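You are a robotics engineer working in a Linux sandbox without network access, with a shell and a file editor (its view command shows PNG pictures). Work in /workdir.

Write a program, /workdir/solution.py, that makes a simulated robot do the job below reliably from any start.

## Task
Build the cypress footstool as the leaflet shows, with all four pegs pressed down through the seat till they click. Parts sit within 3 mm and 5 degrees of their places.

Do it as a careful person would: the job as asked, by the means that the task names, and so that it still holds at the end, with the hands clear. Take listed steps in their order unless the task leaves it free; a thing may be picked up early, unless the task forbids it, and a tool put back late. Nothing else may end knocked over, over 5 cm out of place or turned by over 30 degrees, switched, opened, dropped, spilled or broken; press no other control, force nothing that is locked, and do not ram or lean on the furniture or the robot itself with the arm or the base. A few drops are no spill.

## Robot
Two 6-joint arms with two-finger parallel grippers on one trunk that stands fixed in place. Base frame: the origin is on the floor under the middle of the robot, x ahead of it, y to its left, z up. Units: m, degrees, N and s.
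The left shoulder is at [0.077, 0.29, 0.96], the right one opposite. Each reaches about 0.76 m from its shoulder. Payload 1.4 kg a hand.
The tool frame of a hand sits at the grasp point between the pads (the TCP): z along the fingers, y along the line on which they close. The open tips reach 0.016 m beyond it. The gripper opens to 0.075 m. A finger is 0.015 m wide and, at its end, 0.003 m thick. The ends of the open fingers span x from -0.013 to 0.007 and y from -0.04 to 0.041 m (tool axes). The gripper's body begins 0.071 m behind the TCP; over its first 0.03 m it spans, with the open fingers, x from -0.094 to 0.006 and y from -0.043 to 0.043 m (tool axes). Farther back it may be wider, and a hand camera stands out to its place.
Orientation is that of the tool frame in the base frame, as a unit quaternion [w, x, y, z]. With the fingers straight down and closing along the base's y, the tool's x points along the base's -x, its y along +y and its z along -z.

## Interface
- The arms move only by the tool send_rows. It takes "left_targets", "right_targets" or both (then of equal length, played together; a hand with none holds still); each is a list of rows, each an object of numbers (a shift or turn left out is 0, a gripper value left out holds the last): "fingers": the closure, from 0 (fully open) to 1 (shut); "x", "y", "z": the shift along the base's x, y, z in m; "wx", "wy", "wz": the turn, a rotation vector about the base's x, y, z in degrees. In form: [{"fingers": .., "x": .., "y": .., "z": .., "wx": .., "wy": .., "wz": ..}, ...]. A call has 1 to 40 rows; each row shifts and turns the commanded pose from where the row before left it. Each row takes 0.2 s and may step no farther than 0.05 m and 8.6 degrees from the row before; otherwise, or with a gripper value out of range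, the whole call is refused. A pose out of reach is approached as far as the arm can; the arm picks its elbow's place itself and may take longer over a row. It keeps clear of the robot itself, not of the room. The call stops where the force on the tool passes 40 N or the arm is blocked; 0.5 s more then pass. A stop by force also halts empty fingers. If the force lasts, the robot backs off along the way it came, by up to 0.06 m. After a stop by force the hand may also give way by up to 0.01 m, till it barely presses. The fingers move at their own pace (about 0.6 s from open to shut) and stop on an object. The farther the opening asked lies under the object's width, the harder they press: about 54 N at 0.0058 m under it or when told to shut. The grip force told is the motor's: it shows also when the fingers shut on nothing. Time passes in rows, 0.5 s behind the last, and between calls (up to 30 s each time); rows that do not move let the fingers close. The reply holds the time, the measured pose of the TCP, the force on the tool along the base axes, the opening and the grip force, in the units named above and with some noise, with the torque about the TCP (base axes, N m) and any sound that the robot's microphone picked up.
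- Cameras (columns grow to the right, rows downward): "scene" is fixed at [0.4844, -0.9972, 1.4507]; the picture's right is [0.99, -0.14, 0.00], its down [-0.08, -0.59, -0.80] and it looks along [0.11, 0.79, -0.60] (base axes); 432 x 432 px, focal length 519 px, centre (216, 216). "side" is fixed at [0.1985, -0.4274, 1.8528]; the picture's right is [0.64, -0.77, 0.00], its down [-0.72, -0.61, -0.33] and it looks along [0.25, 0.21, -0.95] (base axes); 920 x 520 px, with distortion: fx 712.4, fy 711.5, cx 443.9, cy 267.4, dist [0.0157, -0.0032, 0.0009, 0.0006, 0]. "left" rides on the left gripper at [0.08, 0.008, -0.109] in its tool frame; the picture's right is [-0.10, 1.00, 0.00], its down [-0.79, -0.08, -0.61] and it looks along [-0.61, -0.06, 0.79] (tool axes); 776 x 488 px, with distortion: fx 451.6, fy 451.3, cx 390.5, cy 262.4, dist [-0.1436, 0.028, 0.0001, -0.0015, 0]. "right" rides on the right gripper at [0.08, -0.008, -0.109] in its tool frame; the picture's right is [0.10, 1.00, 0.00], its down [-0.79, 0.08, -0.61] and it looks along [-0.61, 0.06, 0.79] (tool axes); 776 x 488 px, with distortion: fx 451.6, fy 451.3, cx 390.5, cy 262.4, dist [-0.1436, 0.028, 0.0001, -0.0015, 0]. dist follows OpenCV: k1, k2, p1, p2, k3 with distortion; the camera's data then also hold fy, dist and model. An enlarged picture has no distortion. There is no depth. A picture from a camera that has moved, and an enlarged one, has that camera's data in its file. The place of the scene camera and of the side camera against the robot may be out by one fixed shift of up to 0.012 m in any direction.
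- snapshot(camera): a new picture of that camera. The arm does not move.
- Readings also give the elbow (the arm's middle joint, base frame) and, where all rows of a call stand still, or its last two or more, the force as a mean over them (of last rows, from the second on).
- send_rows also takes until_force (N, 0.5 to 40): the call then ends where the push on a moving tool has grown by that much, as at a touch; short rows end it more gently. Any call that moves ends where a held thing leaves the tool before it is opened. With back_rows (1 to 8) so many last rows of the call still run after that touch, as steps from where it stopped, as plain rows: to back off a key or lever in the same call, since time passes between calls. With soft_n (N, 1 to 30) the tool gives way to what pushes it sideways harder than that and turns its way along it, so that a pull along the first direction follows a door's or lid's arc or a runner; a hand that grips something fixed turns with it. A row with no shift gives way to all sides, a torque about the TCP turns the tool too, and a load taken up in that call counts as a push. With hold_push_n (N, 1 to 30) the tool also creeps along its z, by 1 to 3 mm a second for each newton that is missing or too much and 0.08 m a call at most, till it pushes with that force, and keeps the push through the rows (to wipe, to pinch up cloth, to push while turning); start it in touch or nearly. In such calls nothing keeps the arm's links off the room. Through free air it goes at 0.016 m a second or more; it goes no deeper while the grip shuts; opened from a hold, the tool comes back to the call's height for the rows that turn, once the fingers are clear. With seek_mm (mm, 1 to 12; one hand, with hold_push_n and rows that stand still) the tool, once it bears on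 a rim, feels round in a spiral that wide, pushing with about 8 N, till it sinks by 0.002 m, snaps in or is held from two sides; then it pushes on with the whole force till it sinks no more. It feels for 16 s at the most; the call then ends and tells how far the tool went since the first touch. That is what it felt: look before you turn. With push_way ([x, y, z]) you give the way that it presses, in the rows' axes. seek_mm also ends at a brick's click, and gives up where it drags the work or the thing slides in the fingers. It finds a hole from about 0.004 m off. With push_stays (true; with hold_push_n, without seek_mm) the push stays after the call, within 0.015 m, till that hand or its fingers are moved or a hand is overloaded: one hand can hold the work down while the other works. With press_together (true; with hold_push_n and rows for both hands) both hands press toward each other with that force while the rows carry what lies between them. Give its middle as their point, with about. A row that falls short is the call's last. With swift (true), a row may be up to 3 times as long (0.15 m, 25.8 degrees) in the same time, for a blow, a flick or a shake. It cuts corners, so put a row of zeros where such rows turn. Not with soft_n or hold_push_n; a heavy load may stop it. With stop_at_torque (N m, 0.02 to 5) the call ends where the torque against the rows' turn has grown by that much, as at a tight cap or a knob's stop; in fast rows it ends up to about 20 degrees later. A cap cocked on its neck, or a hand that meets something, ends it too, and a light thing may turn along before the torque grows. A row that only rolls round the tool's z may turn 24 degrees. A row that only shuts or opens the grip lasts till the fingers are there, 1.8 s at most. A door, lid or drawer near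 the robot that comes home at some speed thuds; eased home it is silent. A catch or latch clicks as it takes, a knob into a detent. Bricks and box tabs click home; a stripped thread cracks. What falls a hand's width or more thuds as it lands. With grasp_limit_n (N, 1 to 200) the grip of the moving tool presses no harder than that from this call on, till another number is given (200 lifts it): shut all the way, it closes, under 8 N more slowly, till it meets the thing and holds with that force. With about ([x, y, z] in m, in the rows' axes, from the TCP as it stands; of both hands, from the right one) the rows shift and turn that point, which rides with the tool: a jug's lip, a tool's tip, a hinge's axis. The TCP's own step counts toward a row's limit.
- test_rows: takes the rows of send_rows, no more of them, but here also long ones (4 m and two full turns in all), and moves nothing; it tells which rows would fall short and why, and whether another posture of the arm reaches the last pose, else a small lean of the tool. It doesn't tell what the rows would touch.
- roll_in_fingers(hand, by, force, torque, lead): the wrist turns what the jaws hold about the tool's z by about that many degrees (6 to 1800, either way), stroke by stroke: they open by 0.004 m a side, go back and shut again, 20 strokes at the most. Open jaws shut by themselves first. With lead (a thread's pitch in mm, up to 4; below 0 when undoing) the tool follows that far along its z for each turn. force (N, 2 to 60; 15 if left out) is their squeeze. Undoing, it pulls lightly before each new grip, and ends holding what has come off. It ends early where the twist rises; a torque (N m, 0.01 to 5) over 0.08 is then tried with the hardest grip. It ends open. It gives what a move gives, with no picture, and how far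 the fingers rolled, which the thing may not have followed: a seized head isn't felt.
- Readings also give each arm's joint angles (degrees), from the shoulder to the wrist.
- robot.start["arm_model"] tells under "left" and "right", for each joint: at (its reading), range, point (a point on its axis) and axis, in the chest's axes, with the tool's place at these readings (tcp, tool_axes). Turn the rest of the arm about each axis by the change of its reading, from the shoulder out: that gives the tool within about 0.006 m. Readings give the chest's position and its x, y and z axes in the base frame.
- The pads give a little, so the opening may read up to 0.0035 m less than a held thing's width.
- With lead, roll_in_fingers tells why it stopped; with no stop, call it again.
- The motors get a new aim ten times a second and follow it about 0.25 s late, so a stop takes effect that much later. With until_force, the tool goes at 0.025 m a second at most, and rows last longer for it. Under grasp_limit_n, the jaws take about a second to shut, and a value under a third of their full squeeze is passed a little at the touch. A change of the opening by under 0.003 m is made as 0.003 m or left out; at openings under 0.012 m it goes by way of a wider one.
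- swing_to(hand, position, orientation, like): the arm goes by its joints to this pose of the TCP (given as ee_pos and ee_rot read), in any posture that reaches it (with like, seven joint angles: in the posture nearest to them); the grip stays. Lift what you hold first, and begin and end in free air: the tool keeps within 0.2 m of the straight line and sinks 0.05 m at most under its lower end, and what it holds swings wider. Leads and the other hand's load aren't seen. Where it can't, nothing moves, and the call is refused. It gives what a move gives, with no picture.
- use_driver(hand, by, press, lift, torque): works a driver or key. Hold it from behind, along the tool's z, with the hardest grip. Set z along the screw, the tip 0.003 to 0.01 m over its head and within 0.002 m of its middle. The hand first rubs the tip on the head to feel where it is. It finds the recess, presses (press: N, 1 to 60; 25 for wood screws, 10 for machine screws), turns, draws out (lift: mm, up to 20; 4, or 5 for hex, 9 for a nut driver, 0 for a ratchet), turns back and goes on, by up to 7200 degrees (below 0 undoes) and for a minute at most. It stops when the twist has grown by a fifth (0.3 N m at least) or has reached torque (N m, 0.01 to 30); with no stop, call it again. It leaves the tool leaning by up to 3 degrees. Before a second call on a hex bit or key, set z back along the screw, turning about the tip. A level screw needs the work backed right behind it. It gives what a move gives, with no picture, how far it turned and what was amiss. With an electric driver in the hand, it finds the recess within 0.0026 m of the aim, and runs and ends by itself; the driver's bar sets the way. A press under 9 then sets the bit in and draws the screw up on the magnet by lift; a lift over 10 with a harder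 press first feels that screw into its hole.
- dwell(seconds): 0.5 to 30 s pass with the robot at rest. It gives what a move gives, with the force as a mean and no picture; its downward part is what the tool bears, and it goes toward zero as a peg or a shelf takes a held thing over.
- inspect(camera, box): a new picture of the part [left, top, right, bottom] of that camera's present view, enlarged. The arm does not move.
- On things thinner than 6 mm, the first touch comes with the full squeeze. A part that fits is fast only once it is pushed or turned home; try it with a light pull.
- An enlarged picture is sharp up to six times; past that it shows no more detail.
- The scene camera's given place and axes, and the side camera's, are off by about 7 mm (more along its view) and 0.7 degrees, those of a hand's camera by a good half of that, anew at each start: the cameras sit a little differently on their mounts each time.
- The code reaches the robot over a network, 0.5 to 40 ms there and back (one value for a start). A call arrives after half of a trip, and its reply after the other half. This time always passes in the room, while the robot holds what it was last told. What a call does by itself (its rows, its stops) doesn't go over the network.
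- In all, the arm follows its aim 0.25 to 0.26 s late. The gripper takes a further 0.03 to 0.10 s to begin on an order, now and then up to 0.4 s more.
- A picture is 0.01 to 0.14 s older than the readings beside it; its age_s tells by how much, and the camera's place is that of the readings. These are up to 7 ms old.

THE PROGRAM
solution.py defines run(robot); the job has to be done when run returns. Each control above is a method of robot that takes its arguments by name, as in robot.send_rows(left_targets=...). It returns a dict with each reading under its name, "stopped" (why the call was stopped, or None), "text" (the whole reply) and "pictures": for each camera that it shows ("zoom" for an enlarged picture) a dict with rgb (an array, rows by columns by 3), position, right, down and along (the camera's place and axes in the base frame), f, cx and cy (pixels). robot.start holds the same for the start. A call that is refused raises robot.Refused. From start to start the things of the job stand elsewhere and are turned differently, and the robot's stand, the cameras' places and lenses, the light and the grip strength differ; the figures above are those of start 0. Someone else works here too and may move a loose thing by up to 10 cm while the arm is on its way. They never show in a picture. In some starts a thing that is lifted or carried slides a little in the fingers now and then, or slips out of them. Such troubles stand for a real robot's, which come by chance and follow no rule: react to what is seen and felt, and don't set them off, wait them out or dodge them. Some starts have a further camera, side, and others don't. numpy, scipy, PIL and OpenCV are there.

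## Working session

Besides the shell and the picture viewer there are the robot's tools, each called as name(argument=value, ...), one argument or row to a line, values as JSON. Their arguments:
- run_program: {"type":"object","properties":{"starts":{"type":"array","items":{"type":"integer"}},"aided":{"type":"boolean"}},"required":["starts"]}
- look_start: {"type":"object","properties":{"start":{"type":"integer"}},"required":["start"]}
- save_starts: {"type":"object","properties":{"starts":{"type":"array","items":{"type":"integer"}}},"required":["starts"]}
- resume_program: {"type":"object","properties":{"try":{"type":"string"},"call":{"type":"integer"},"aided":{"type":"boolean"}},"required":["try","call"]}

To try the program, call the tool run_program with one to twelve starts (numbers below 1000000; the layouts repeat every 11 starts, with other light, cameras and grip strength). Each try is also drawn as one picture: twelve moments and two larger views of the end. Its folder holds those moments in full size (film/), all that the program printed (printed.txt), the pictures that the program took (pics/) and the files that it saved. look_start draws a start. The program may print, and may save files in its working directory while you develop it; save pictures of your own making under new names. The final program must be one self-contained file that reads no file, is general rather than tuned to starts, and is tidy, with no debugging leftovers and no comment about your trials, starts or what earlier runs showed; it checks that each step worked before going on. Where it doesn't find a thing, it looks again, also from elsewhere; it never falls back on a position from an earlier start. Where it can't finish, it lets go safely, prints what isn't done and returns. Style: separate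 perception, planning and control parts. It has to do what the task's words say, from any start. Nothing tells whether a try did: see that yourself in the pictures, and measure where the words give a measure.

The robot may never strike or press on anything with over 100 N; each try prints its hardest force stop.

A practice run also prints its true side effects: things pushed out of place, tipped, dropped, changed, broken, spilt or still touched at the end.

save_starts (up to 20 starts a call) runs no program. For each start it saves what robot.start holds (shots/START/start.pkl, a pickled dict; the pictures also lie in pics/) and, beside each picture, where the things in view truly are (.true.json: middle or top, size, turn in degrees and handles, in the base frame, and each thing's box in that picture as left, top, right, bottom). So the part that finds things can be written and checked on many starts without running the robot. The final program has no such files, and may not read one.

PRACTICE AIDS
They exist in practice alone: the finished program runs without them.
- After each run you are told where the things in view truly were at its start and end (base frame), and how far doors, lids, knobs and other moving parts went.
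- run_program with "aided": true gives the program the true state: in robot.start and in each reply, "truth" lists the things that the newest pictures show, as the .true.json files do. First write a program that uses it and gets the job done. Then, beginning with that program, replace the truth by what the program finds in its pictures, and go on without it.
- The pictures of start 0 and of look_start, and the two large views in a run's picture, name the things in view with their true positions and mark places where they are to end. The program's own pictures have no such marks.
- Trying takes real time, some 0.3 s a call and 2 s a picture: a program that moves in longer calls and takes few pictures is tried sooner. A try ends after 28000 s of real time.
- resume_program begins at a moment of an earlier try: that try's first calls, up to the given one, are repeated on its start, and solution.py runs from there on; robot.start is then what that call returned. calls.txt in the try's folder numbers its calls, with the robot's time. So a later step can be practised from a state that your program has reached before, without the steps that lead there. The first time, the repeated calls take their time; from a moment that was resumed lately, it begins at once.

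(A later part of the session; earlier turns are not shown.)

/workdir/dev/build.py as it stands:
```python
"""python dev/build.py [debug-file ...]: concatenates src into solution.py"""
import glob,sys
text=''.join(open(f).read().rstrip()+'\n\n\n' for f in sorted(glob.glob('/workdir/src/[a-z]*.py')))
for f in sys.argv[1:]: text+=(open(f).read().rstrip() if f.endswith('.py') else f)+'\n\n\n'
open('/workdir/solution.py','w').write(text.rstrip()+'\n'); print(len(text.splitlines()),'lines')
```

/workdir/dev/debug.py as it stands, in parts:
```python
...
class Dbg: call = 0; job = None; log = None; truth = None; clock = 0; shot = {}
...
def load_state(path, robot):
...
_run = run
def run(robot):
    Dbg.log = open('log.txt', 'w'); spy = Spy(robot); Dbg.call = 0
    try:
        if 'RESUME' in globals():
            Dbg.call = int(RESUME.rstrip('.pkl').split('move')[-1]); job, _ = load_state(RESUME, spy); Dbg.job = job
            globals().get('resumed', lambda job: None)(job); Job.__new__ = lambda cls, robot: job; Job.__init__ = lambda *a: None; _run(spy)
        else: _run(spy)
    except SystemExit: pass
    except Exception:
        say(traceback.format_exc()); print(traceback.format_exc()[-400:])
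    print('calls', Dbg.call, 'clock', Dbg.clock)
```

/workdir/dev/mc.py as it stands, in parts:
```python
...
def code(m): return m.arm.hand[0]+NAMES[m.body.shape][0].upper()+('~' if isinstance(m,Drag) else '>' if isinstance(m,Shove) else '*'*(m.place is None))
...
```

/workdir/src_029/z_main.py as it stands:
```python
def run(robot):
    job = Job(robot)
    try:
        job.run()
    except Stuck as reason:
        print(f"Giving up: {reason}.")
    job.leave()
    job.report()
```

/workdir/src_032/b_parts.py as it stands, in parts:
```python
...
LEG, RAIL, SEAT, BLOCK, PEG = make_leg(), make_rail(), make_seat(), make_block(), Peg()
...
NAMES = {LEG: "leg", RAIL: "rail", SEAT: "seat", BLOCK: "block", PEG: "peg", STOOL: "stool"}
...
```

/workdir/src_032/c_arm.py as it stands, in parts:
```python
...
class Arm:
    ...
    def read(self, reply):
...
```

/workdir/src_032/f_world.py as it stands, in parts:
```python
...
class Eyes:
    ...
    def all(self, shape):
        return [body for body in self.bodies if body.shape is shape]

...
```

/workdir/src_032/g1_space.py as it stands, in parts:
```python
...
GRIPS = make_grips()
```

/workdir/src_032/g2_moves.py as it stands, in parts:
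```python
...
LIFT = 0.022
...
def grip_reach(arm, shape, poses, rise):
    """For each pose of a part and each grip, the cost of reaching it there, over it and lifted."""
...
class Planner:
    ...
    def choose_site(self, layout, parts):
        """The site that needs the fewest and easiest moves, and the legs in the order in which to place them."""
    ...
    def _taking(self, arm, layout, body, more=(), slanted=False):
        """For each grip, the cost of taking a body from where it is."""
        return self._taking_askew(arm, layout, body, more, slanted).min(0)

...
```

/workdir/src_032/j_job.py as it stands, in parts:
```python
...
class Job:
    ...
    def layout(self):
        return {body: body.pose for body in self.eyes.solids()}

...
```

View /workdir/view/m1.png

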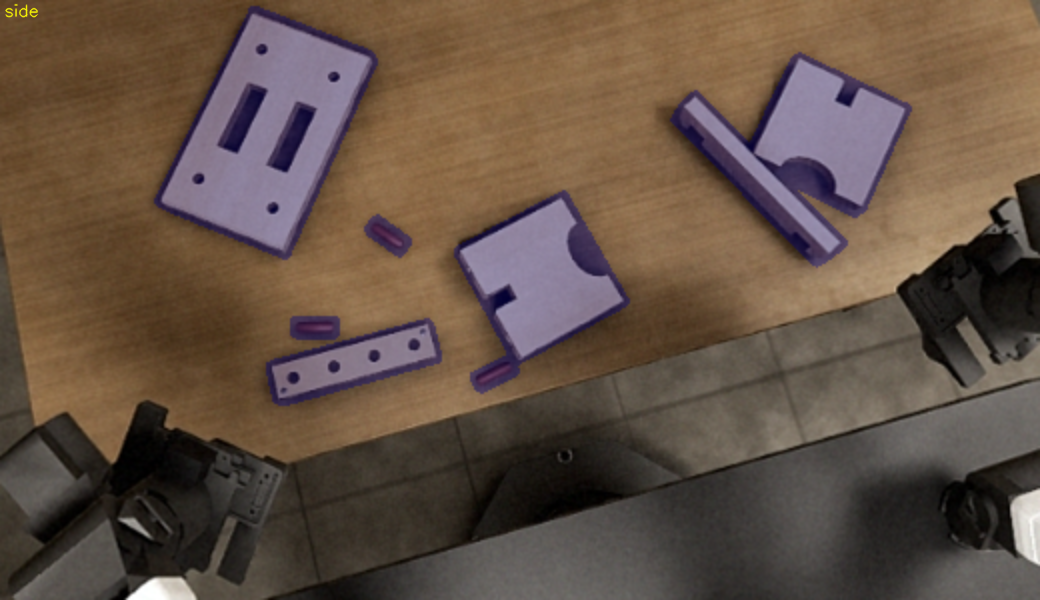

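```bash
cd /workdir/dev; cat > t11.py <<'E'
from mc import *
from plan1 import describe
job,_=load_state('/workdir/mc/%s.pkl'%sys.argv[1],None); Dbg.job=job; e=job.eyes; pl=job.planner; L=job.layout()
for b in e.bodies:
    if b.shape in GRIPS: print(NAMES[b.shape],f_(b.middle,1000,0),[ (a.hand,int(np.isfinite(pl._taking(a,L,b)).sum()),int(np.isfinite(grip_reach(a,b.shape,[L[b]],LIFT)).sum())) for a in job.arms])
_plan=Planner.plan
def plan(self,layout,site,steps):
    t=time.time(); ms=[]
    try:
        for m in _plan(self,layout,site,steps): ms.append(code(m)); yield m
    except NoPlan as x:
        print('  ',fp(site),ms,x,'%.1fs'%(time.time()-t),flush=True); raise
    print('  ',fp(site),ms,'%.1fs'%(time.time()-t),flush=True)
Planner.plan=plan
t=time.time()
try:
    parts=e.all(LEG),*e.all(RAIL),*e.all(SEAT),e.all(PEG); s,o=pl.choose_site(L,parts); print('SITE',fp(s))
except NoPlan as x: print(x)
print('%.0fs'%(time.time()-t))
E
OMP_NUM_THREADS=1 timeout 500 python t11.py 141 | head -40
```

```text
seat [662 281 751] [('left', 7, 7), ('right', 0, 0)]
rail [456 -242 762] [('left', 0, 0), ('right', 17, 28)]
peg [424 281 746] [('left', 16, 16), ('right', 0, 0)]
peg [505 178 746] [('left', 13, 12), ('right', 1, 2)]
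peg [323 103 746] [('left', 9, 10), ('right', 7, 10)]
leg [489 -343 751] [('left', 0, 0), ('right', 5, 5)]
leg [412 25 751] [('left', 5, 6), ('right', 4, 4)]
   [440.0 0.0 740.0] y90.0 t0.0 ['lP*', 'lP*', 'lL*', 'lL', 'rL*', 'rL*', 'rL', 'rR', 'lS', 'lP', 'lP', 'lP'] 7.6s
   [440.0 -50.0 740.0] y105.0 t0.0 ['lL*', 'lL', 'rL*', 'rL*', 'rL', 'rR', 'lS', 'lP', 'rP', 'lP'] 2.6s
   [480.0 0.0 740.0] y90.0 t0.0 ['lP*', 'lL*', 'lL', 'rL*', 'rL*', 'rL', 'rR', 'lS', 'lP', 'lP', 'lP'] 2.9s
   [440.0 -50.0 740.0] y75.0 t0.0 ['lL*', 'lL', 'rL*', 'rL*', 'rL', 'rR', 'lS', 'rP', 'lP', 'lP*', 'lP'] 3.7s
   [480.0 -50.0 740.0] y105.0 t0.0 ['lL*', 'lL', 'rL*', 'rL*', 'rL', 'rR', 'lS', 'lP', 'rP', 'lP'] 2.8s
SITE [440.0 -50.0 740.0] y105.0 t0.0
37s
```

```bash
cd /workdir; cp solution.py solution_034.py.bak; python dev/build.py dev/debug.py LAST_TROUBLE=14 LAST_CALL=1200
```

```text
3268 lines
```

run_program(
  starts=[141,139],
)

```text
start 141: the program ran to its end; ended at 589 s after 449 calls; force stops 0; side effects: none; picture: runs/035_start141/film.png
truly, at the start (base frame, m): footstool leg middle [0.536, 0.069, 0.806], turned -85.0 degrees; footstool leg middle [0.39, -0.169, 0.806], turned -70.0 degrees; footstool rail middle [0.562, -0.226, 0.762], turned -68.0 degrees; footstool seat middle [0.662, 0.283, 0.751], turned -37.0 degrees; cherry peg middle [0.323, 0.106, 0.746], turned -146.0 degrees; cherry peg middle [0.425, 0.284, 0.746], turned -6.0 degrees; cherry peg middle [0.404, 0.034, 0.746], turned -62.0 degrees; cherry peg middle [0.392, -0.056, 0.746], turned -132.0 degrees
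truly, at the end (base frame, m): footstool leg middle [0.441, -0.063, 0.806], turned -75.0 degrees; footstool leg middle [0.485, -0.226, 0.806], turned -75.0 degrees; footstool rail middle [0.463, -0.144, 0.845], turned 105.0 degrees; footstool seat middle [0.463, -0.145, 0.879], turned -75.0 degrees; cherry peg middle [0.485, -0.051, 0.871], turned 77.0 degrees; cherry peg middle [0.397, -0.074, 0.871], turned -169.0 degrees; cherry peg middle [0.529, -0.215, 0.871], turned -122.0 degrees; cherry peg middle [0.44, -0.238, 0.871], turned -90.0 degrees
The stool is built, and all four pegs have clicked home.
calls 449 clock 589.0

start 139: the program ran to its end; ended at 533 s after 394 calls; force stops 0; side effects: none; picture: runs/035_start139/film.png
truly, at the start (base frame, m): footstool leg middle [0.54, 0.049, 0.806], turned -119.0 degrees; footstool leg middle [0.469, -0.248, 0.806], turned -91.0 degrees; footstool rail middle [0.505, -0.387, 0.762], turned -17.0 degrees; footstool seat middle [0.613, 0.226, 0.751], turned -178.0 degrees; cherry peg middle [0.315, 0.247, 0.746], turned -144.0 degrees; cherry peg middle [0.386, 0.105, 0.746], turned -38.0 degrees; cherry peg middle [0.509, -0.079, 0.746], turned 160.0 degrees; cherry peg middle [0.393, -0.02, 0.746], turned 146.0 degrees
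truly, at the end (base frame, m): footstool leg middle [0.439, -0.084, 0.806], turned -74.0 degrees; footstool leg middle [0.486, -0.247, 0.806], turned -74.0 degrees; footstool rail middle [0.462, -0.166, 0.845], turned 106.0 degrees; footstool seat middle [0.462, -0.166, 0.879], turned 106.0 degrees; cherry peg middle [0.483, -0.072, 0.871], turned 90.0 degrees; cherry peg middle [0.441, -0.259, 0.871], turned -113.0 degrees; cherry peg middle [0.53, -0.235, 0.871], turned -88.0 degrees; cherry peg middle [0.395, -0.097, 0.871], turned -179.0 degrees
The stool is built, and all four pegs have clicked home.
calls 394 clock 532.9
```

save_starts(
  starts=[141],
)

```text
shots/141: start.pkl, pics/000_scene.true.json, pics/000_right.true.json, pics/000_left.true.json, pics/000_side.true.json
```

```bash
cd /workdir; sed -n 95,251p src/c_arm.py; cat dev/build.py; cat src/z_main.py
```

```text
def lump(low_end, high_end):
    """Eight corners from two rectangles (x from, x to, y from, y to, z)."""
    return np.array([[[(end[i], end[j], end[4]) for j in (2, 3)] for i in (0, 1)] for end in (low_end, high_end)], float)


def box_lump(low, high):
    return lump(*[(low[0], high[0], low[1], high[1], z) for z in (low[2], high[2])])


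def lump_points(lumps, spacing):
    """Points spread over the skin of some lumps."""
    points = []
    for corners in lumps:
        shares = [np.linspace(0, 1, int(np.linalg.norm(np.diff(corners, axis=k), axis=-1).max() / spacing) + 2) for k in range(3)]
        a, b, c = (grid.ravel() for grid in np.meshgrid(*shares))
        skin = (a % 1 == 0) | (b % 1 == 0) | (c % 1 == 0)
        points.append(np.einsum("in,jn,kn,ijkd->nd", [1 - a, a], [1 - b, b], [1 - c, c], corners)[skin])
    points = np.vstack(points)
    _, kept = np.unique(np.rint(points / spacing), axis=0, return_index=True)
    return np.vstack([points[kept], np.reshape(lumps, (-1, 3))])


def finger_lumps(opening):
    cuts = [(-0.008, 0.007, 0.003, FINGER_REACH), (-0.029, 0.008, 0.0065, -0.012), (-0.058, 0.008, 0.02, -0.045)]
    ends = [(back, front, opening / 2 - 0.0005, opening / 2 + thick, z) for back, front, thick, z in cuts]
    return [lump(a, b) * [1, side, 1] for a, b in zip(ends, ends[1:]) for side in (-1, 1)]


def palm_lumps(opening):
    """The fingers' roots and slides, and the gripper's body."""
    inner, outer = opening / 2, opening / 2 + 0.023
    root = lump((-0.058, 0.008, inner, outer, -0.045), (-0.096, 0.008, inner, outer, -0.055))
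    wide = max(outer, 0.043)
    return [root, root * [1, -1, 1], box_lump((-0.096, -wide, -0.09), (0.008, wide, -0.062))]


MOTOR_LUMPS = [box_lump((-0.074, -0.03, -0.2), (-0.014, 0.03, -0.09))]
CAMERA_LUMPS = [box_lump((-0.014, -0.012, -0.13), (0.08, 0.012, -0.118)), box_lump((0.078, -0.02, -0.14), (0.108, 0.02, -0.107))]
ARM_LUMPS = {1: box_lump((-0.04, -0.05, 0), (0.04, 0.05, 0.3)), 2: box_lump((-0.03, -0.04, 0.01), (0.28, 0.04, 0.1)),
             3: box_lump((-0.03, -0.04, -0.035), (0.105, 0.04, 0.095))}


class Fingers(Shape):
    """The dark outline that a hand's camera sees of its own open fingers."""

    # Each edge: start, end (y counted from the finger's inner face), samples, and the way out of the finger.
    EDGES = [((8.1, 22.0, -51.3), (7.5, 6.4, -12.3), 12, (0, 10, 0)), ((7.5, 6.4, -12.3), (7.1, 2.1, 13.9), 9, (0, 10, 0)),
             ((4.1, -0.7, 15.3), (-6.9, -0.6, 14.7), 5, (0, 0, 10)), ((-6.8, -1.2, 12.1), (-38.9, 0.6, -24.9), 14, (-10, 0, 8))]

    def __init__(self, opening):
        super().__init__(np.zeros((1, 2, 3)))
        rows = []
        for start, end, count, out in self.EDGES:
            way = np.subtract(end, start)
            rows += [np.array([start + share * way + Y * opening * 500, way, out]) / 1000 * [1, side, 1]
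                     for share in np.linspace(0.1, 0.9, count) for side in (-1, 1)]
        self.rows = np.array(rows)

    def outline(self, eye):
        return self.rows[:, 0], unit(self.rows[:, 1]), self.rows[:, 2]


class Arm:
    """One arm's readings, with a running estimate (a Kalman filter) of how far they lie from the truth.

    The errors are a lasting and a passing offset of each joint, in radians, and a shift of the whole arm.
    """

    SPREADS = np.r_[np.radians([2.5] * 6 + [0.5] * 6), 0.008, 0.008, 0.003]
    PASSING = slice(6, 12)
    MEMORY = 80.0  # degrees of joint travel over which the passing offsets are renewed

    def __init__(self, hand, reply):
        self.hand = hand
        self.errors, self.covariance = np.zeros(15), np.diag(self.SPREADS ** 2)
        self.tool = Frame(np.eye(4))
        self.joints = None
        self.load = self.in_hand = self.grip = self.origin = None  # what it holds, how, and where that was taken from
        self.failures = []  # joint readings at which a move has failed
        self.read(reply)

    def read(self, reply):
        rotation = Rotation.from_quat(np.roll(reply[self.hand + "_ee_rot"], -1)).as_matrix()
        self.reading = pose(rotation, reply[self.hand + "_ee_pos"])
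        self.opening, self.force = reply[self.hand + "_width"], np.array(reply[self.hand + "_contact_force"])
        joints = solve_joints(self.hand, self.reading)
        if np.isnan(joints).any():
            angles, side = np.delete(reply[self.hand + "_joint angles"], 2), SIDES[self.hand]
            joints = (angles - [0, 0, 90, 0, 90, 0]) * [-side, 1, 1, 1, side, -side]
        if self.joints is not None:
            self.forget(np.abs(joints - self.joints).sum())
        self.joints = joints
        self._place()

    def forget(self, travel):
        kept = np.ones(15)
        kept[self.PASSING] = math.exp(-travel / self.MEMORY)
        self.errors = self.errors * kept
        self.covariance = self.covariance * np.outer(kept, kept) + np.diag(self.SPREADS ** 2 * (1 - kept ** 2))

    @property
    def offsets(self):
        return np.degrees(self.errors[:6] + self.errors[self.PASSING])

    def links(self, joints=None):
        """The true poses of the links and the tool at these joint readings."""
        joints = self.joints if joints is None else joints
        return [shift(*self.errors[12:]) @ link for link in link_poses(self.hand, joints + self.offsets)]

    def solve(self, tools):
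        """The joint readings at which the tool truly has these poses."""
        moved = np.array(tools)
        moved[..., :3, 3] -= self.errors[12:]
        return solve_joints(self.hand, moved) - self.offsets

    def room(self, joints):
        """Degrees left to the end of a joint's range, or millimetres to the robot's body if these are fewer."""
        rows = np.reshape(joints, (-1, 6))
        room = joint_room(rows)
        near = room > -10
        room[near] = np.minimum(room[near], 1000 * body_gap(self.hand, tool_pose(self.hand, rows[near])))
        return room.reshape(np.shape(joints)[:-1])

    def failures_near(self, joints):
        return sum((np.abs(joints - failure).max(-1) < 6 for failure in self.failures), np.zeros(np.shape(joints)[:-1]))

    def _slopes(self, joints=None):
        slopes = joint_slopes(self.hand, (self.joints if joints is None else joints) + self.offsets)
        return np.hstack([slopes, slopes, np.eye(6)[:, :3]])

    def tool_doubt(self):
        """The covariance of the tool's shift and turn along the base axes."""
        slopes = self._slopes()
        return slopes @ self.covariance @ slopes.T + np.diag([2e-4] * 3 + [1e-3] * 3) ** 2

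    def height_doubt(self, joints):
        """The spread of the tool's true height at other joint readings."""
        slopes = self._slopes(joints)[2]
        return math.sqrt(slopes[:6] @ self.covariance[:6, :6] @ slopes[:6] + (slopes ** 2 * self.SPREADS ** 2)[self.PASSING].sum())

    def learn(self, seen, doubt):
        """Takes in a pose of the tool, with its covariance, that a fit found from this estimate."""
        before = self.tool_doubt()
        gain = self.covariance @ self._slopes().T @ np.linalg.inv(before)
        for _ in range(3):
            step, spin = difference(self.links()[-1], seen)
            self.errors = self.errors + gain @ np.r_[step, np.radians(spin)]
        self.covariance = self.covariance - gain @ (before - doubt) @ gain.T
        self._place()

    def _place(self):
        self.tool.pose = self.links()[-1]
        if self.load is not None:
            self.load.pose = self.tool.pose @ self.in_hand


"""python dev/build.py [debug-file ...]: concatenates src into solution.py"""
import glob,sys
text=''.join(open(f).read().rstrip()+'\n\n\n' for f in sorted(glob.glob('/workdir/src/[a-z]*.py')))
for f in sys.argv[1:]: text+=(open(f).read().rstrip() if f.endswith('.py') else f)+'\n\n\n'
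open('/workdir/solution.py','w').write(text.rstrip()+'\n'); print(len(text.splitlines()),'lines')
def run(robot):
    job = Job(robot)
    try:
        job.run()
    except Exception as reason:  # whatever the cause, the hands must let go and come away
        print(f"Giving up: {reason}.")
    job.leave()
    job.report()
```

```bash
cd /workdir; python - <<'E'
p='dev/debug.py'; s=open(p).read()
s=s.replace("""        else: _run(spy)
""","""        elif 'START_FILE' in globals():
            now = spy.start; spy.start = pickle.load(open(START_FILE, 'rb')); job = Job(spy); Dbg.call = FIRST_CALL
            for arm in job.arms: arm.read(now)
            globals().get('resumed', lambda job: None)(job); Job.__new__ = lambda cls, robot: job; Job.__init__ = lambda *a: None; _run(spy)
        else: _run(spy)
""")
open(p,'w').write(s)
E
python dev/build.py dev/debug.py LAST_TROUBLE=14 LAST_CALL=1200 "START_FILE='/workdir/shots/141/start.pkl'" FIRST_CALL=189
```

```text
3278 lines
```

resume_program(
  try="034_start141",
  call=189,
)

```text
start 141: the program ran to its end; ended at 934 s after 264 calls; force stops 0; side effects: none; picture: runs/037_start141/film.png
truly, at the start (base frame, m): footstool leg middle [0.536, 0.069, 0.806], turned -85.0 degrees; footstool leg middle [0.39, -0.169, 0.806], turned -70.0 degrees; footstool rail middle [0.562, -0.226, 0.762], turned -68.0 degrees; footstool seat middle [0.662, 0.283, 0.751], turned -37.0 degrees; cherry peg middle [0.323, 0.106, 0.746], turned -146.0 degrees; cherry peg middle [0.425, 0.284, 0.746], turned -6.0 degrees; cherry peg middle [0.404, 0.034, 0.746], turned -62.0 degrees; cherry peg middle [0.392, -0.056, 0.746], turned -132.0 degrees
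truly, at the end (base frame, m): footstool leg middle [0.41, 0.029, 0.759], turned -76.0 degrees; footstool leg middle [0.487, -0.341, 0.751], turned 113.0 degrees; footstool rail middle [0.455, -0.239, 0.762], turned -154.0 degrees; footstool seat middle [0.662, 0.283, 0.751], turned -37.0 degrees; cherry peg middle [0.323, 0.106, 0.746], turned -169.0 degrees; cherry peg middle [0.425, 0.284, 0.746], turned -6.0 degrees; cherry peg middle [0.398, 0.057, 0.746], turned -73.0 degrees; cherry peg middle [0.505, 0.181, 0.746], turned -50.0 degrees
Looking again: the leg is not where it was expected.
Looking again: the peg is not where it was expected.
Looking again: the peg is not where it was expected.
Looking again: the leg is not where it was expected.
Looking again: the leg is not where it was expected.
Looking again: the leg is not where it was expected.
Looking again: the leg is not where it was expected.
Looking again: the leg is not where it was expected.
Looking again: the leg is not where it was expected.
Looking again: the leg is not where it was expected.
Looking again: the leg is not where it was expected.
Looking again: the leg is not where it was expected.
Looking again: the leg is not where it was expected.
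Looking again: the leg is not where it was expected.
calls 453 clock 933.7
```

```bash
cd /workdir; cut -c1-210 runs/037_start141/log.txt | head -90
```

```text
== step at call 189 0s 03:00:00
withdraw left 
withdraw right 
survey 
park left   
park right   
 look 193 c 0.2s  tool
 look 193 l 0.3s  tool l[-4.1 -0.8 0.6] 3.2 s[16 13 15]
 look 193 r 0.3s  tool r[0.4 -4.1 4.8] 2.4 s[16 15 15]
 look 193 iclr 0.7s S 0.97/327 B 0.87/256 R 0.89/281 tool
 look 193 iclr 0.9s S 0.97/327 B 0.87/256 R 0.89/281 P 0.99/49 P 1.00/41 P 0.90/58 tool
 look 193 i 0.1s  tool
 look 193 iclr 1.6s S 0.97/327 B 0.87/256 R 0.88/281 P 1.00/49 P 1.00/41 P 0.90/58 L 0.92/258 L 0.47/241 tool r[0.5 0.0 -0.8] 0.1 s[1 0 1]
 look 193 iclr 1.0s l 0.46/241 tool
search 
park left    
   194 365s l n8 cmd[2.7 3.1 4.9] 44.5d got[4.5 6.0 5.6] F[-1 -0 -1] w74.6 g0    
   195 368s r n10 cmd[42.3 0.7 -59.8] 64.2d got[41.1 -0.4 -58.2] F[-1 -0 -0] w74.8 g0    
 look 196 r 0.3s  tool r[2.7 1.1 2.0] 0.4 s[4 4 4]
park left    
   197 370s l n3 cmd[-1.5 -3.0 -0.2] 7.3d got[-1.7 -3.7 -0.1] F[0 0 1] w74.6 g0    
   198 372s r n7 cmd[3.3 160.5 -3.6] 38.0d got[5.5 160.1 -5.5] F[0 1 1] w74.8 g0    
 look 199 r 0.5s p 0.39/24 l 0.63/50 tool r[2.6 -0.5 -0.9] 0.8 s[4 4 3]
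park right    
   200 376s r n10 cmd[-68.2 -78.9 60.9] 57.7d got[-68.7 -78.8 61.2] F[-1 0 -1] w74.8 g0    
   201 379s l n10 cmd[74.3 -261.1 -60.2] 43.7d got[72.4 -259.6 -59.7] F[-2 2 -1] w74.6 g0    
 look 202 l 0.6s l 0.39/211 tool l[0.4 -0.7 0.9] 0.9 s[8 6 8]
park right    
   203 381s r n4 cmd[0.4 -0.5 -1.1] 16.2d got[-1.3 -1.6 -1.3] F[0 0 1] w74.8 g0    
   204 383s l n6 cmd[-12.4 177.0 -1.7] 27.2d got[-10.1 177.0 -0.8] F[2 -1 -1] w74.6 g0    
 look 205 l 0.9s l 0.38/110 tool l[1.2 -2.2 -0.1] 0.4 s[4 3 3]
park right    
   206 386s r n3 cmd[0.8 1.6 -0.5] 7.6d got[0.0 1.6 -0.1] F[-0 1 -0] w74.8 g0    
   207 388s l n7 cmd[-4.0 163.8 -0.6] 37.6d got[-5.1 162.7 -3.7] F[0 0 -0] w74.6 g0    
 look 208 l 0.9s l 0.26/73 tool l[0.9 -2.7 1.8] 0.3 s[3 3 2]
park left    
   209 392s l n14 cmd[-58.5 -77.3 62.8] 91.4d got[-59.0 -77.2 64.5] F[0 -0 1] w74.6 g0    
   210 395s r n12 cmd[244.6 -68.5 -57.3] 73.9d got[245.9 -65.6 -58.3] F[-2 0 -1] w74.8 g0    
 look 211 r 0.3s  tool r[-1.9 0.6 -0.3] 0.3 s[4 5 5]
park left    
   212 398s l n4 cmd[0.5 -1.2 -0.2] 9.9d got[1.3 -1.6 1.0] F[0 -0 0] w74.6 g0    
   213 399s r n5 cmd[1.5 136.4 1.3] 18.4d got[2.7 136.7 2.4] F[-2 -0 -1] w74.8 g0    
 look 214 r 0.4s l 0.51/66 tool r[0.1 0.2 -1.5] 0.4 s[2 3 3]
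park right    
   215 403s r n9 cmd[-244.0 -71.8 118.8] 29.5d got[-243.6 -74.0 120.0] F[1 0 1] w74.8 g0    
   216 406s l n14 cmd[258.3 -221.1 -62.5] 33.7d got[259.4 -221.7 -62.6] F[-2 1 -1] w74.6 g0    
 look 217 l 0.3s l 0.67/56 tool l[0.4 3.2 -1.1] 0.6 s[4 5 6]
park right    
   218 409s r n4 cmd[-1.5 2.0 -3.2] 16.2d got[-2.5 2.6 -4.0] F[-0 0 -1] w74.8 g0    
   219 411s l n10 cmd[-18.0 148.1 1.5] 17.2d got[-19.8 146.4 0.1] F[2 0 0] w74.6 g0    
 look 220 l 0.4s l 0.43/87 tool l[-0.4 -0.5 -0.6] 0.3 s[3 4 4]
park right    
   221 414s r n4 cmd[-1.2 0.4 -60.6] 12.2d got[-2.5 -0.8 -63.1] F[1 -0 2] w74.8 g0    
   222 415s l n6 cmd[0.9 145.2 1.2] 19.3d got[2.7 147.2 3.4] F[2 -0 -0] w74.6 g0    
 look 223 l 0.3s  tool l[-0.3 -1.1 0.0] 0.2 s[2 3 3]
= site [440.0 -50.0 740.0] y105.0 t0.0 built 0   ['peg']
park right    
take left leg [427.4 -39.6 751.0] y-166.0 t90.0  
   224 449s l n13 cmd[-36.5 -275.7 -136.6] 87.3d got[-37.4 -275.3 -138.9] F[-1 0 1] w69.5 g0    
 look 226 lr 2.3s L 0.36/445 b 0.25/19 tool l[0.3 3.1 0.3] 0.4 s[4 4 4]
 look 226 lr 2.1s L 0.34/444 b 0.06/16 tool l[0.3 3.1 0.3] 0.4 s[4 4 4]
!! TROUBLE at 226 the leg is not where it was expected < transfer take grasp look
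== step at call 226 449s 03:03:08
withdraw left 
   227 456s l n11 cmd[1.4 -0.8 159.8] 0.0d got[2.7 -0.8 159.8] F[-1 1 -1] w69.5 g0    
withdraw right 
survey 
park left   
   228 459s l n12 cmd[-169.4 376.9 36.0] 25.0d got[-171.1 375.1 37.1] F[1 0 1] w74.6 g0    
park right   
   229 461s r n6 cmd[21.6 -79.0 5.3] 30.9d got[22.7 -77.8 6.5] F[0 -0 0] w74.8 g0    
 look 233 iclr 4.0s S 0.91/359 B 0.91/240 R 0.93/216 P 1.00/44 P 0.98/41 P 0.90/47 L 0.93/227 L 0.50/185 tool l[-1.7 1.5 -2.2] 0.5 s[3 3 3] r[-0.1 -0.5 -0.8] 0.4 s[3 3 3]
search 
park left    
   234 470s l n6 cmd[-37.1 -171.1 0.8] 18.4d got[-36.6 -168.9 1.8] F[-0 -0 -1] w74.6 g0    
   235 472s r n10 cmd[42.8 -0.4 -59.2] 63.9d got[42.0 -1.1 -58.0] F[-1 -1 -0] w74.8 g0    
 look 236 r 0.3s  tool r[2.1 1.2 1.2] 0.4 s[3 3 3]
park left    
   237 474s l n3 cmd[-0.1 -2.2 -1.5] 7.3d got[1.0 -2.6 -2.0] F[0 0 0] w74.6 g0    
   238 476s r n7 cmd[2.1 158.0 -2.9] 38.0d got[1.9 158.6 -2.7] F[-1 -0 0] w74.8 g0    
 look 239 r 0.5s p 0.54/23 tool r[1.6 -1.0 -0.2] 0.8 s[3 3 2]
 look 239 r 0.2s P 0.73/20 d[0.1 -0.8 -0.0] 6.3 tool
= site [440.0 -50.0 740.0] y105.0 t0.0 built 0   
park left    
   240 481s l n4 cmd[-2.0 1.4 0.4] 12.9d got[-2.8 1.0 -0.9] F[0 0 0] w74.6 g0    
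take right peg [206.7 53.8 760.0] y141.5 t0.0  
   241 484s r n11 cmd[-55.6 245.6 -125.4] 67.4d got[-53.8 246.0 -125.4] F[-0 -0 -0] w31.9 g0    
 look 242 r 0.9s l 0.07/26 P 0.00/33 tool r[3.1 -5.7 -3.1] 0.9 s[5 3 4]
 look 242 r 0.5s l 0.03/27 P 0.00/32 tool r[3.1 -5.7 -3.1] 0.9 s[5 3 4]
!! TROUBLE at 242 the peg is not where it was expected < transfer take grasp look
```

```bash
cd /workdir; cat src/e_find.py; sed -n 235,420p src/d_fit.py
```

```text
# ======================================================================================
# Perception, second part: searching whole pictures.
# ======================================================================================

SEARCH_LOW, SEARCH_HIGH = np.array([0.2, -0.66]), np.array([0.86, 0.66])


class LevelMap:
    """A view laid onto a level plane; rows run along x and columns along y."""

    def __init__(self, view, height, cell=0.002):
        self.cell = cell
        x, y = np.meshgrid(*[np.arange(low, high, cell) for low, high in zip(SEARCH_LOW, SEARCH_HIGH)], indexing="ij")
        self.pixels, depths = view.project(np.stack([x, y, np.full_like(x, height)], -1))
        self.shown = view.shows(self.pixels.reshape(-1, 2)).reshape(x.shape) & (depths > 0.02)
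        self.blur = max(0.3, 0.4 * cell * view.f / np.median(depths[self.shown])) if self.shown.any() else 1.0

    def read(self, image):
        return sample(cv2.GaussianBlur(image, (0, 0), self.blur), self.pixels)

    def places(self, cells):
        return SEARCH_LOW + np.asarray(cells) * self.cell


def top_face_guesses(view, shape, rest, count):
    """Likely poses of a part that rests on the table in a given way, from the outline of its bright upper face."""
    points, faces, across = carry(rest, shape.points), shape.normals @ rest[:3, :3].T, shape.across @ rest[:3, :3].T
    height = points[:, 2].max()
    edge, face = np.nonzero((faces[..., 2] > 0.99) & (points[:, 2:] > height - 0.001))
    points, inward = points[edge, :2], unit(across[edge, face, :2])
    level = LevelMap(view, TABLE + height, 0.003)
    brightness = np.log(level.read(view.grey) + 25)
    slope = cv2.Sobel(brightness, cv2.CV_32F, 0, 1) / 8 + 1j * cv2.Sobel(brightness, cv2.CV_32F, 1, 0) / 8
    slope *= level.shown / np.maximum(np.abs(slope), 0.07)
    slope = cv2.GaussianBlur(slope.real.copy(), (0, 0), 1.0) + 1j * cv2.GaussianBlur(slope.imag.copy(), (0, 0), 1.0)
    size = [fft.next_fast_len(count + int(shape.radius / level.cell)) for count in slope.shape]
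    spectrum = fft.fft2(slope.astype(np.complex64), size)
    best, best_yaw = np.full(slope.shape, -1.0), np.zeros(slope.shape)
    for yaw in range(0, 180 if abs(rest[2, 2]) > 0.9 else 360, 3):
        matrix = turn(Z, yaw)[:2, :2]
        stencil = np.zeros(size, np.complex64)
        np.add.at(stencil, tuple(np.rint(points @ matrix.T / level.cell).astype(int).T), inward @ matrix.T @ [1, 1j] / len(points))
        score = fft.ifft2(spectrum * fft.fft2(stencil).conj()).real[:slope.shape[0], :slope.shape[1]]
        best_yaw[score > best] = yaw
        best = np.maximum(best, score)
    peaks = np.argwhere((best == cv2.dilate(best, np.ones((9, 9)))) & (best > 0.12))
    peaks = sorted(peaks, key=lambda cell: -best[tuple(cell)])[:count]
    return [upright(*level.places(cell), TABLE, best_yaw[tuple(cell)]) @ rest for cell in peaks]


def peg_guesses(view, floor):
    """Poses of pegs, lying or on end, that would explain the red patches of about their size."""
    level = LevelMap(view, floor + PEG_THICK / 2, 0.0012)
    red = level.read(view.red)
    around = cv2.medianBlur(cv2.resize(red, None, fx=0.25, fy=0.25).clip(0, 255).astype(np.uint8), 21)
    excess = (red - cv2.resize(around, red.shape[::-1])) * level.shown
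    count, labels, stats, _ = cv2.connectedComponentsWithStats((excess > 32).astype(np.uint8))
    guesses = []
    for label in range(1, count):
        left, top, wide, high, area = stats[label]
        if not 0.00015 < area * level.cell ** 2 < 0.003:
            continue
        window = np.s_[top:top + high, left:left + wide]
        patch = excess[window] * (labels[window] == label)
        strength = np.percentile(patch[patch > 0], 80)
        places = level.places(np.argwhere(patch > 0.55 * strength) + [top, left])
        spreads, axes = np.linalg.eigh(np.cov(places.T))
        thick, long = np.sqrt(12 * spreads.clip(0))
        if strength > 48 and 0.006 < thick < 0.028 and 0.018 < long < 0.1:
            lying = lying_peg(*places.mean(0), heading(axes[:, 1]), floor)
            ray = view.pose[:3, 3] - lying[:3, 3]
            guesses += [lying] * int(long < 0.058) + [shift(*lying[:3, 3] + ray / ray[2] * (PEG_LONG - PEG_THICK) / 2)]
    return guesses


@dataclass
class Table:
    """The part of the table top that is known to be there."""

    low: np.ndarray
    high: np.ndarray

    def brink(self, x, height):
        """About how likely a thing that falls from this height is to scatter over the near edge."""
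        return np.exp(-np.maximum(x - self.low[0], 0) / (0.017 + 0.3 * height))

    def holds(self, points, margin):
        return ((points[..., :2] > self.low + margin) & (points[..., :2] < self.high - margin)).all((-1, -2))


def rows_to_edge(tints, start, way, band):
    """How many rows of some maps lie between a start and the first at which a band of columns is unseen or has a long step in colour."""
    changes = np.hstack([np.linalg.norm(tint[6:, band] - tint[:-6, band], axis=2) for tint in tints])
    seen = np.isfinite(changes).sum(1)
    is_edge = np.pad(((changes > 0.14).sum(1) > 0.55 * seen) | (seen < 60), 3, constant_values=True)
    return is_edge[min(start, len(is_edge) - 1)::way].argmax()


def find_table(views, bodies):
    """The table reaches as far as things stand on it, and on toward the robot and some way to the sides while no edge shows."""
    tints = []
    for view in views:
        for body in bodies:
            view.cover(body.corners, 0.006)
        level = LevelMap(view, TABLE)
        colours = np.log(level.read(view.rgb.astype(np.float32)) + 15)
        tints.append(np.where(level.shown[..., None], np.dstack([colours.mean(2), 2 * (colours[..., 0] - colours[..., 2])]), np.nan))
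    corners = np.rint((np.vstack([body.corners for body in bodies])[:, :2] - SEARCH_LOW) / level.cell).astype(int).clip(0)
    (near, right), (far, left) = corners.min(0), corners.max(0)
    near -= max(rows_to_edge(tints, near + 1, -1, np.s_[right:left]) - 1, 0)
    tints = [tint.swapaxes(0, 1) for tint in tints]
    right, left = (start + way * np.clip(rows_to_edge(tints, start, way, np.s_[near + 5:near + 125]) - 15, 0, 60)
                   for start, way in ((right, -1), (left, 1)))
    return Table(level.places((near, right)), level.places((far, left)))


def find_leaflet(views, table):
    """A body that fills the room of the white card at the back of the table; None if no card shows."""
    votes = []
    for view in views:
        level = LevelMap(view, TABLE, 0.005)
        red, _, blue = cv2.split(level.read(view.rgb.astype(np.float32)))
        places = level.places(np.moveaxis(np.indices(red.shape), 0, -1))
        bare = level.shown & table.holds(places[:, :, None], 0)
        if bare.sum() > 1000:
            white = (blue > 1.9 * np.median(blue[bare])) & (blue / (red + 1) > 1.35 * np.median(blue[bare] / (red[bare] + 1)))
            white = cv2.morphologyEx((white & level.shown).astype(np.uint8), cv2.MORPH_CLOSE, np.ones((11, 11)))
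            votes.append(np.where(level.shown, 2.0 * white - 1, 0))
    card = (sum(votes) > 0) & (places[..., 0] > table.high[0] - 0.12) & (places[..., 1] < table.high[1])
    count, labels, stats, _ = cv2.connectedComponentsWithStats(cv2.morphologyEx(card.astype(np.uint8), cv2.MORPH_OPEN, np.ones((3, 9))))
    if count < 2 or stats[1:, cv2.CC_STAT_AREA].max() < 300:
        return None
    points = places[labels == 1 + stats[1:, cv2.CC_STAT_AREA].argmax()]
    yaw = max(range(-30, 31, 2), key=lambda yaw: ((along := points @ turn(Z, yaw)[:2, 0]) < along.min() + 0.02).sum())
    local = points @ turn(Z, yaw)[:2, :2]
    front = local[:, 0].min() - 0.004
    sides = local[local[:, 0] < front + 0.04, 1]
    boxes = [[(front + 0.035 * k, sides.min() - 0.01, 0), (front + 0.25, sides.max() + 0.01, 0.06 * (k + 1))] for k in range(4)]
    return Body(Leaflet(boxes), upright(0, 0, TABLE, yaw))
    """Looks up to reach pixels to both sides of each sample for the picture's edge."""
    step = max(0.5, reach / 12)
    half = int(reach / step) + 4
    offsets = np.arange(-half, half + 1) * step
    normals = sighting.normals
    line = sighting.pixels[:, None] + offsets[:, None] * normals[:, None]
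    sideways = (normals[:, ::-1] * [1, -1])[:, None]
    image = getattr(sighting.view, sighting.body.shape.channel)
    profile = sum(sample(image, line + k * sideways) for k in (-1.2, 0, 1.2)) / 3
    taps = [0.25, 0.45, 0.3] if step < 0.8 else [0.7, 0.3, 0.0]
    size = profile.shape[1]
    pairs = [(profile[:, 3 + k:size - 3 + k], profile[:, 3 - k:size - 3 - k]) for k in (1, 2, 3)]
    slope = sum(tap * (ahead - behind) for tap, (ahead, behind) in zip(taps, pairs))
    side = sighting.bright_side[:, None]
    height = np.where(side == 0, np.abs(slope), side * slope)
    contrast = height[:, 1:-1] / (profile[:, 4:-4] + 40)
    peak = (height[:, 1:-1] >= height[:, :-2]) & (height[:, 1:-1] > height[:, 2:]) & (contrast > sighting.body.shape.faintest)
    score = np.where(peak, np.minimum(contrast, 0.3) * np.exp(-(offsets[4:-4] / reach) ** 2), 0)
    rows, best = np.arange(len(score)), score.argmax(1)
    left, middle, right = (height[rows, best + k] for k in range(3))
    fine = np.clip(0.5 * (left - right) / np.minimum(left - 2 * middle + right, -1e-6), -0.5, 0.5)
    sighting.found = sighting.pixels + (offsets[4 + best] + fine * step)[:, None] * normals
    sighting.rising = np.sign(slope[rows, best + 1]) * ((score[rows, best] > 0) & sighting.view.shows(sighting.found))
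    return sighting


class Fit:
    """Adjusts the tied frames until the bodies' edges lie on those of the views."""

    def __init__(self, views, ties, solids=()):
        self.views, self.ties, self.solids = views, ties, solids
        self.slots = {bond.child: slice(6 * k, 6 * k + 6) for k, bond in enumerate(ties)}
        self.size = 6 * len(ties) + len(views)
        self.sightings = {}
        self.step()

    def predict(self, views, bodies):
        sightings = [sight(view, body, self.solids) for view in views for body in bodies]
        return [s for s in sightings if s is not None]

    def chosen(self, views=None, bodies=None):
        return [s for s in self.sightings.values() if s.view in (views or self.views) and (bodies is None or s.body in bodies)]

    def drop(self, views, bodies):
        for s in self.chosen(views, bodies):
            del self.sightings[s.view, s.body]

    def refine(self, views, bodies, reaches):
        for reach in reaches:
            self.drop(views, bodies)
            fresh = [find_edges(s, reach * max(1.0, s.coarseness / 1.2)) for s in self.predict(views, bodies)]
            self.sightings.update({(s.view, s.body): s for s in fresh})
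            for share in (0.5, 0.25, 0.2):
                for s in fresh:
                    s.scale = max(reach * share, 0.6 * s.coarseness)
                self.step()
        return self

    def align(self, view, bodies, tries=4):
        """Brings these bodies' outline onto the view's edges, searching as far as it may be off."""
        self.drop([view], bodies)
        self.step()
        sightings = self.predict([view], bodies)
        if not sightings:
            return
        slopes = np.vstack([self._edge_slopes(s) for s in sightings])
        reach = min(80.0, 3 * math.sqrt(np.percentile((slopes @ self.covariance * slopes).sum(1), 90)))
        if reach < 4:
            self.refine([view], bodies, (5, 3))
            return
        start, outcomes = self.state(), []
        pull = math.sqrt(max(1.0, 300 / len(slopes)))
        for warp in likely_warps(view, sightings, reach + 6, tries) or [np.copy]:
            self.restore(start)
            for s in sightings:
                s.found, s.rising, s.scale, s.pull = warp(s.pixels), np.ones(len(s.points)), 15.0, pull
                self.sightings[view, s.body] = s
            self.step()
            self.step()
            self.refine([view], bodies, (10, 5, 3) if reach > 12 else (5, 3))
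            outcomes.append((self.merit(), self.state()))
            if self.support([view], bodies)[0] > 0.8:
                break
        self.restore(max(outcomes, key=lambda outcome: outcome[0])[1])

    def state(self):
        return [frame.pose for frame in self.slots], [view.glare for view in self.views], dict(self.sightings), self.covariance

    def restore(self, state):
        poses, glares, sightings, self.covariance = state
        self.sightings = dict(sightings)
        for frame, where in zip(self.slots, poses):
            frame.pose = where
        for view, glare in zip(self.views, glares):
            view.glare = glare

    def support(self, views=None, bodies=None, ends_only=False):
        """The share of the expected edge samples that lie on an edge of the picture, and the number expected."""
        counted = [(s.weights * ~(s.lengthwise & ends_only), s.met()) for s in self.chosen(views, bodies)]
        expected = sum(weights.sum() for weights, _ in counted)
        return sum(weights[met].sum() for weights, met in counted) / max(expected, 1e-9), expected

    def merit(self):
        share, expected = self.support()
        return expected * share ** 2 - 0.5 * sum(norm(self._tie_terms(bond)[0]) ** 2 for bond in self.ties)

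    def doubt(self, frame):
        return self.covariance[self.slots[frame], self.slots[frame]]

    def _tie_terms(self, bond):
        wanted = bond.expected if bond.parent is None else bond.parent.pose @ bond.expected
        step, spin = difference(wanted, bond.child.pose)
        slopes = np.zeros((6, self.size))
        slopes[:, self.slots[bond.child]] = bond.stiffness
        if bond.parent in self.slots:
            slopes[:, self.slots[bond.parent]] = -bond.stiffness @ lever(wanted[:3, 3] - bond.parent.pose[:3, 3])
        return -bond.stiffness @ np.r_[step, np.radians(spin)], slopes

    def _edge_slopes(self, s):
        view, eye = s.view, s.view.pose
        points = carry(s.body.pose, s.points)
        local = carry(inverse(eye), points)
        depth = np.maximum(local[:, 2:], 0.01)
        way = np.c_[s.normals, -(s.normals * local[:, :2] / depth).sum(1)] @ eye[:3, :3].T * view.f / depth
        slopes = np.zeros((len(points), self.size))
        for frame, sign in ((s.body, 1), (view.frame, -1)):
            if frame in self.slots:
                slopes[:, self.slots[frame]] += sign * np.c_[way, np.cross(points - frame.pose[:3, 3], way)]
        return slopes

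    def _edge_terms(self, s):
        slopes, errors = self._edge_slopes(s), s.errors()
        slopes[:, 6 * len(self.ties) + self.views.index(s.view)] = -s.glaring
        trust = s.pull * np.sqrt(s.weights * np.abs(s.rising)) / (1 + (errors / (1.5 * s.scale)) ** 2) / max(s.scale, 0.7)
        return errors * trust, slopes * trust[:, None]

    def step(self):
        terms = [self._tie_terms(bond) for bond in self.ties] + [self._edge_terms(s) for s in self.sightings.values()]
        glares = np.eye(self.size)[6 * len(self.ties):] / 0.12
        terms.append((np.array([(GLARE - view.glare) / 0.12 for view in self.views]), glares))
        errors, slopes = np.concatenate([term[0] for term in terms]), np.vstack([term[1] for term in terms])
        self.covariance = np.linalg.inv(slopes.T @ slopes)
        change = self.covariance @ (slopes.T @ errors)
        for frame, slot in self.slots.items():
            step, spin = change[slot][:3], change[slot][3:]
            frame.pose = pose(cv2.Rodrigues(spin)[0] @ frame.pose[:3, :3], frame.pose[:3, 3] + step)
        for view, more in zip(self.views, change[6 * len(self.ties):]):
            view.glare += more


def lever(arm):
    """How a frame's small shift and turn move and turn a point at this arm from its origin."""
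    return np.block([[np.eye(3), -skew(arm)], [np.zeros((3, 3)), np.eye(3)]])


def likely_warps(view, sightings, reach, count):
    """The shifts, turns and scalings of the predicted outline that meet the most edges in the picture."""
    sightings = [s for s in sightings if s.body.shape.channel == "grey"] or sightings
    pixels, normals, sides = (np.concatenate([getattr(s, name) for s in sightings]) for name in ("pixels", "normals", "bright_side"))
    chosen = np.unique(np.linspace(0, len(pixels) - 1, 160).astype(int))
    pixels, normals, sides = pixels[chosen], normals[chosen], sides[chosen]
    span, centre = int(reach / 3) + 1, pixels.mean(0)
    maps = getattr(view, sightings[0].body.shape.channel + "_edges")
    maps = np.pad(maps, ((0, 0), (span, span), (span, span)), constant_values=0.2)
    windows = np.lib.stride_tricks.sliding_window_view(maps, (2 * span + 1, 2 * span + 1), axis=(1, 2))
    nearness = np.add.outer(*[np.linspace(-1, 1, 2 * span + 1) ** 2] * 2)
    share = min(1.0, reach / 40)
    found = []
    for degrees in np.array([0, -2.5, 2.5, -5, 5]) * share:
        for scale in 1 + np.array([0, -0.04, 0.04]) * share:
            matrix = scale * turn(Z, degrees)[:2, :2]
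            u, v = np.rint(((pixels - centre) @ matrix.T + centre - 1) / 3).astype(int).T
            u, v = u.clip(0, windows.shape[2] - 1), v.clip(0, windows.shape[1] - 1)
            way = np.rint((np.arctan2(normals[:, 1], normals[:, 0]) + math.radians(degrees)) * 8 / np.pi).astype(int)
            ahead, behind = windows[way % 16, v, u], windows[(way + 8) % 16, v, u]
            score = np.maximum(ahead * (sides >= 0)[:, None, None], behind * (sides <= 0)[:, None, None]).mean(0)
            score = (score - 0.03 * nearness).astype(np.float32)
            for dv, du in np.argwhere((score == cv2.dilate(score, np.ones((5, 5)))) & (score > 0.6 * score.max())):
                found.append((score[dv, du], matrix, 3.0 * (np.array([du, dv]) - span)))
    best = []
    for _, matrix, offset in sorted(found, key=lambda entry: -entry[0]):
        if len(best) < count and all(norm(offset - other) > 7 for _, other in best):
            best.append((matrix, offset))
    return [lambda p, matrix=matrix, offset=offset: (p - centre) @ matrix.T + centre + offset for matrix, offset in best]
```

```bash
cd /workdir; python - <<'E'
import glob,re
n=0
for f in sorted(glob.glob('runs/0[123]*/log.txt')):
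    if int(f[5:8])<16: continue
    L=open(f).read().splitlines(); n+=1
    for i,l in enumerate(L):
        m=re.match(r'!! TROUBLE at (\d+) the (seat|rail|leg) slipped.*< (.*)',l)
        if m:
            prev=next(x for x in L[i::-1] if x.startswith('take'))
            nxt=next((x for x in L[i:] if x.startswith(('take','drag')) and m.group(2) in x),'')
            site=next((x for x in L[i:] if x.startswith('= site')),'')
            print(f[5:-8],m.group(2),' '.join(m.group(3).split()[1:4]),'|',prev.split(m.group(2))[-1].strip()[:34],'->',nxt.split(m.group(2))[-1].strip()[:36],'|',site[7:40])
print(n)
# pivots of held boards seen at a look
for f in sorted(glob.glob('runs/0[123]*/log.txt')):
    if int(f[5:8])<16: continue
    for l in open(f):
        for m in re.finditer(r'([RSL])\* ([\d.]+)/\d+!? d(\[[^\]]*\]) ([\d.]+)',l):
            if float(m.group(4))>4 and float(m.group(2))>0.55: print(f[5:-8],l.split()[1],m.group(0))
E
```

```text
019_start49 seat line_up steer settle | [538.4 287.8 740.0] y79.4 t0.0 ->  | 
021_start63 seat bring approach travel | [668.3 296.8 740.0] y23.2 t0.0 -> [646.9 295.6 740.0] y-0.2 t0.0 | [519.7 25.8 740.0] y90.0 t0.0 bui
027_start70 leg fit_in bring approach | [458.1 -392.7 740.0] y87.1 t0.0 -> [537.3 -359.1 740.0] y113.0 t0.0 | [521.6 -71.6 740.0] y121.0 t0.0 b
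027_start76 seat fit_in bring approach | [616.7 210.4 740.0] y170.1 t0.0 -> [600.9 182.7 740.0] y110.1 t0.0 | [439.5 -203.6 740.0] y105.2 t0.0 
029_start98 seat fit_in bring approach | [617.3 230.9 740.0] y170.3 t0.0 -> [614.0 188.3 740.0] y112.0 t0.0 | [440.1 -175.2 740.0] y105.2 t0.0 
030_start109 rail fit_in bring approach | [589.3 -308.6 740.0] y120.0 t0.0 -> [586.2 -310.2 740.0] y116.6 t0.0 | [419.5 -202.2 740.0] y105.4 t0.0 
030_start125 seat put_down bring approach | [578.8 237.6 740.0] y67.6 t0.0 -> [588.3 270.7 740.0] y65.2 t0.0 | [480.9 -374.7 740.0] y90.4 t0.0 b
032_start124 seat put_down bring approach | [500.7 233.8 740.0] y108.8 t0.0 -> [523.6 237.2 739.9] y109.0 t0.0 | [478.5 -349.6 740.0] y89.6 t0.0 b
032_start127 seat take settle slide | [624.7 395.6 740.0] y137.0 t0.0 -> [617.1 394.3 740.0] y136.9 t0.0 | [479.7 -24.1 740.0] y90.4 t0.0 bu
032_start132 seat fit_in bring approach | [516.5 24.7 740.0] y96.9 t0.0 -> [531.3 -88.5 740.0] y72.8 t0.0 | [479.8 -372.9 740.0] y59.8 t0.0 b
033_start147 seat fit_in bring approach | [507.0 -88.6 740.0] y0.3 t0.0 -> [506.1 -95.3 739.9] y0.8 t0.0 | [499.0 -325.9 740.0] y75.3 t0.0 b
115
016_start40 167 S* 0.93/674 d[0.5 3.0 -11.6] 4.4
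033_start137 88 R* 0.58/174 d[4.1 -1.4 -11.7] 4.4
033_start137 95 R* 0.79/157 d[0.8 1.1 -9.4] 4.6
```

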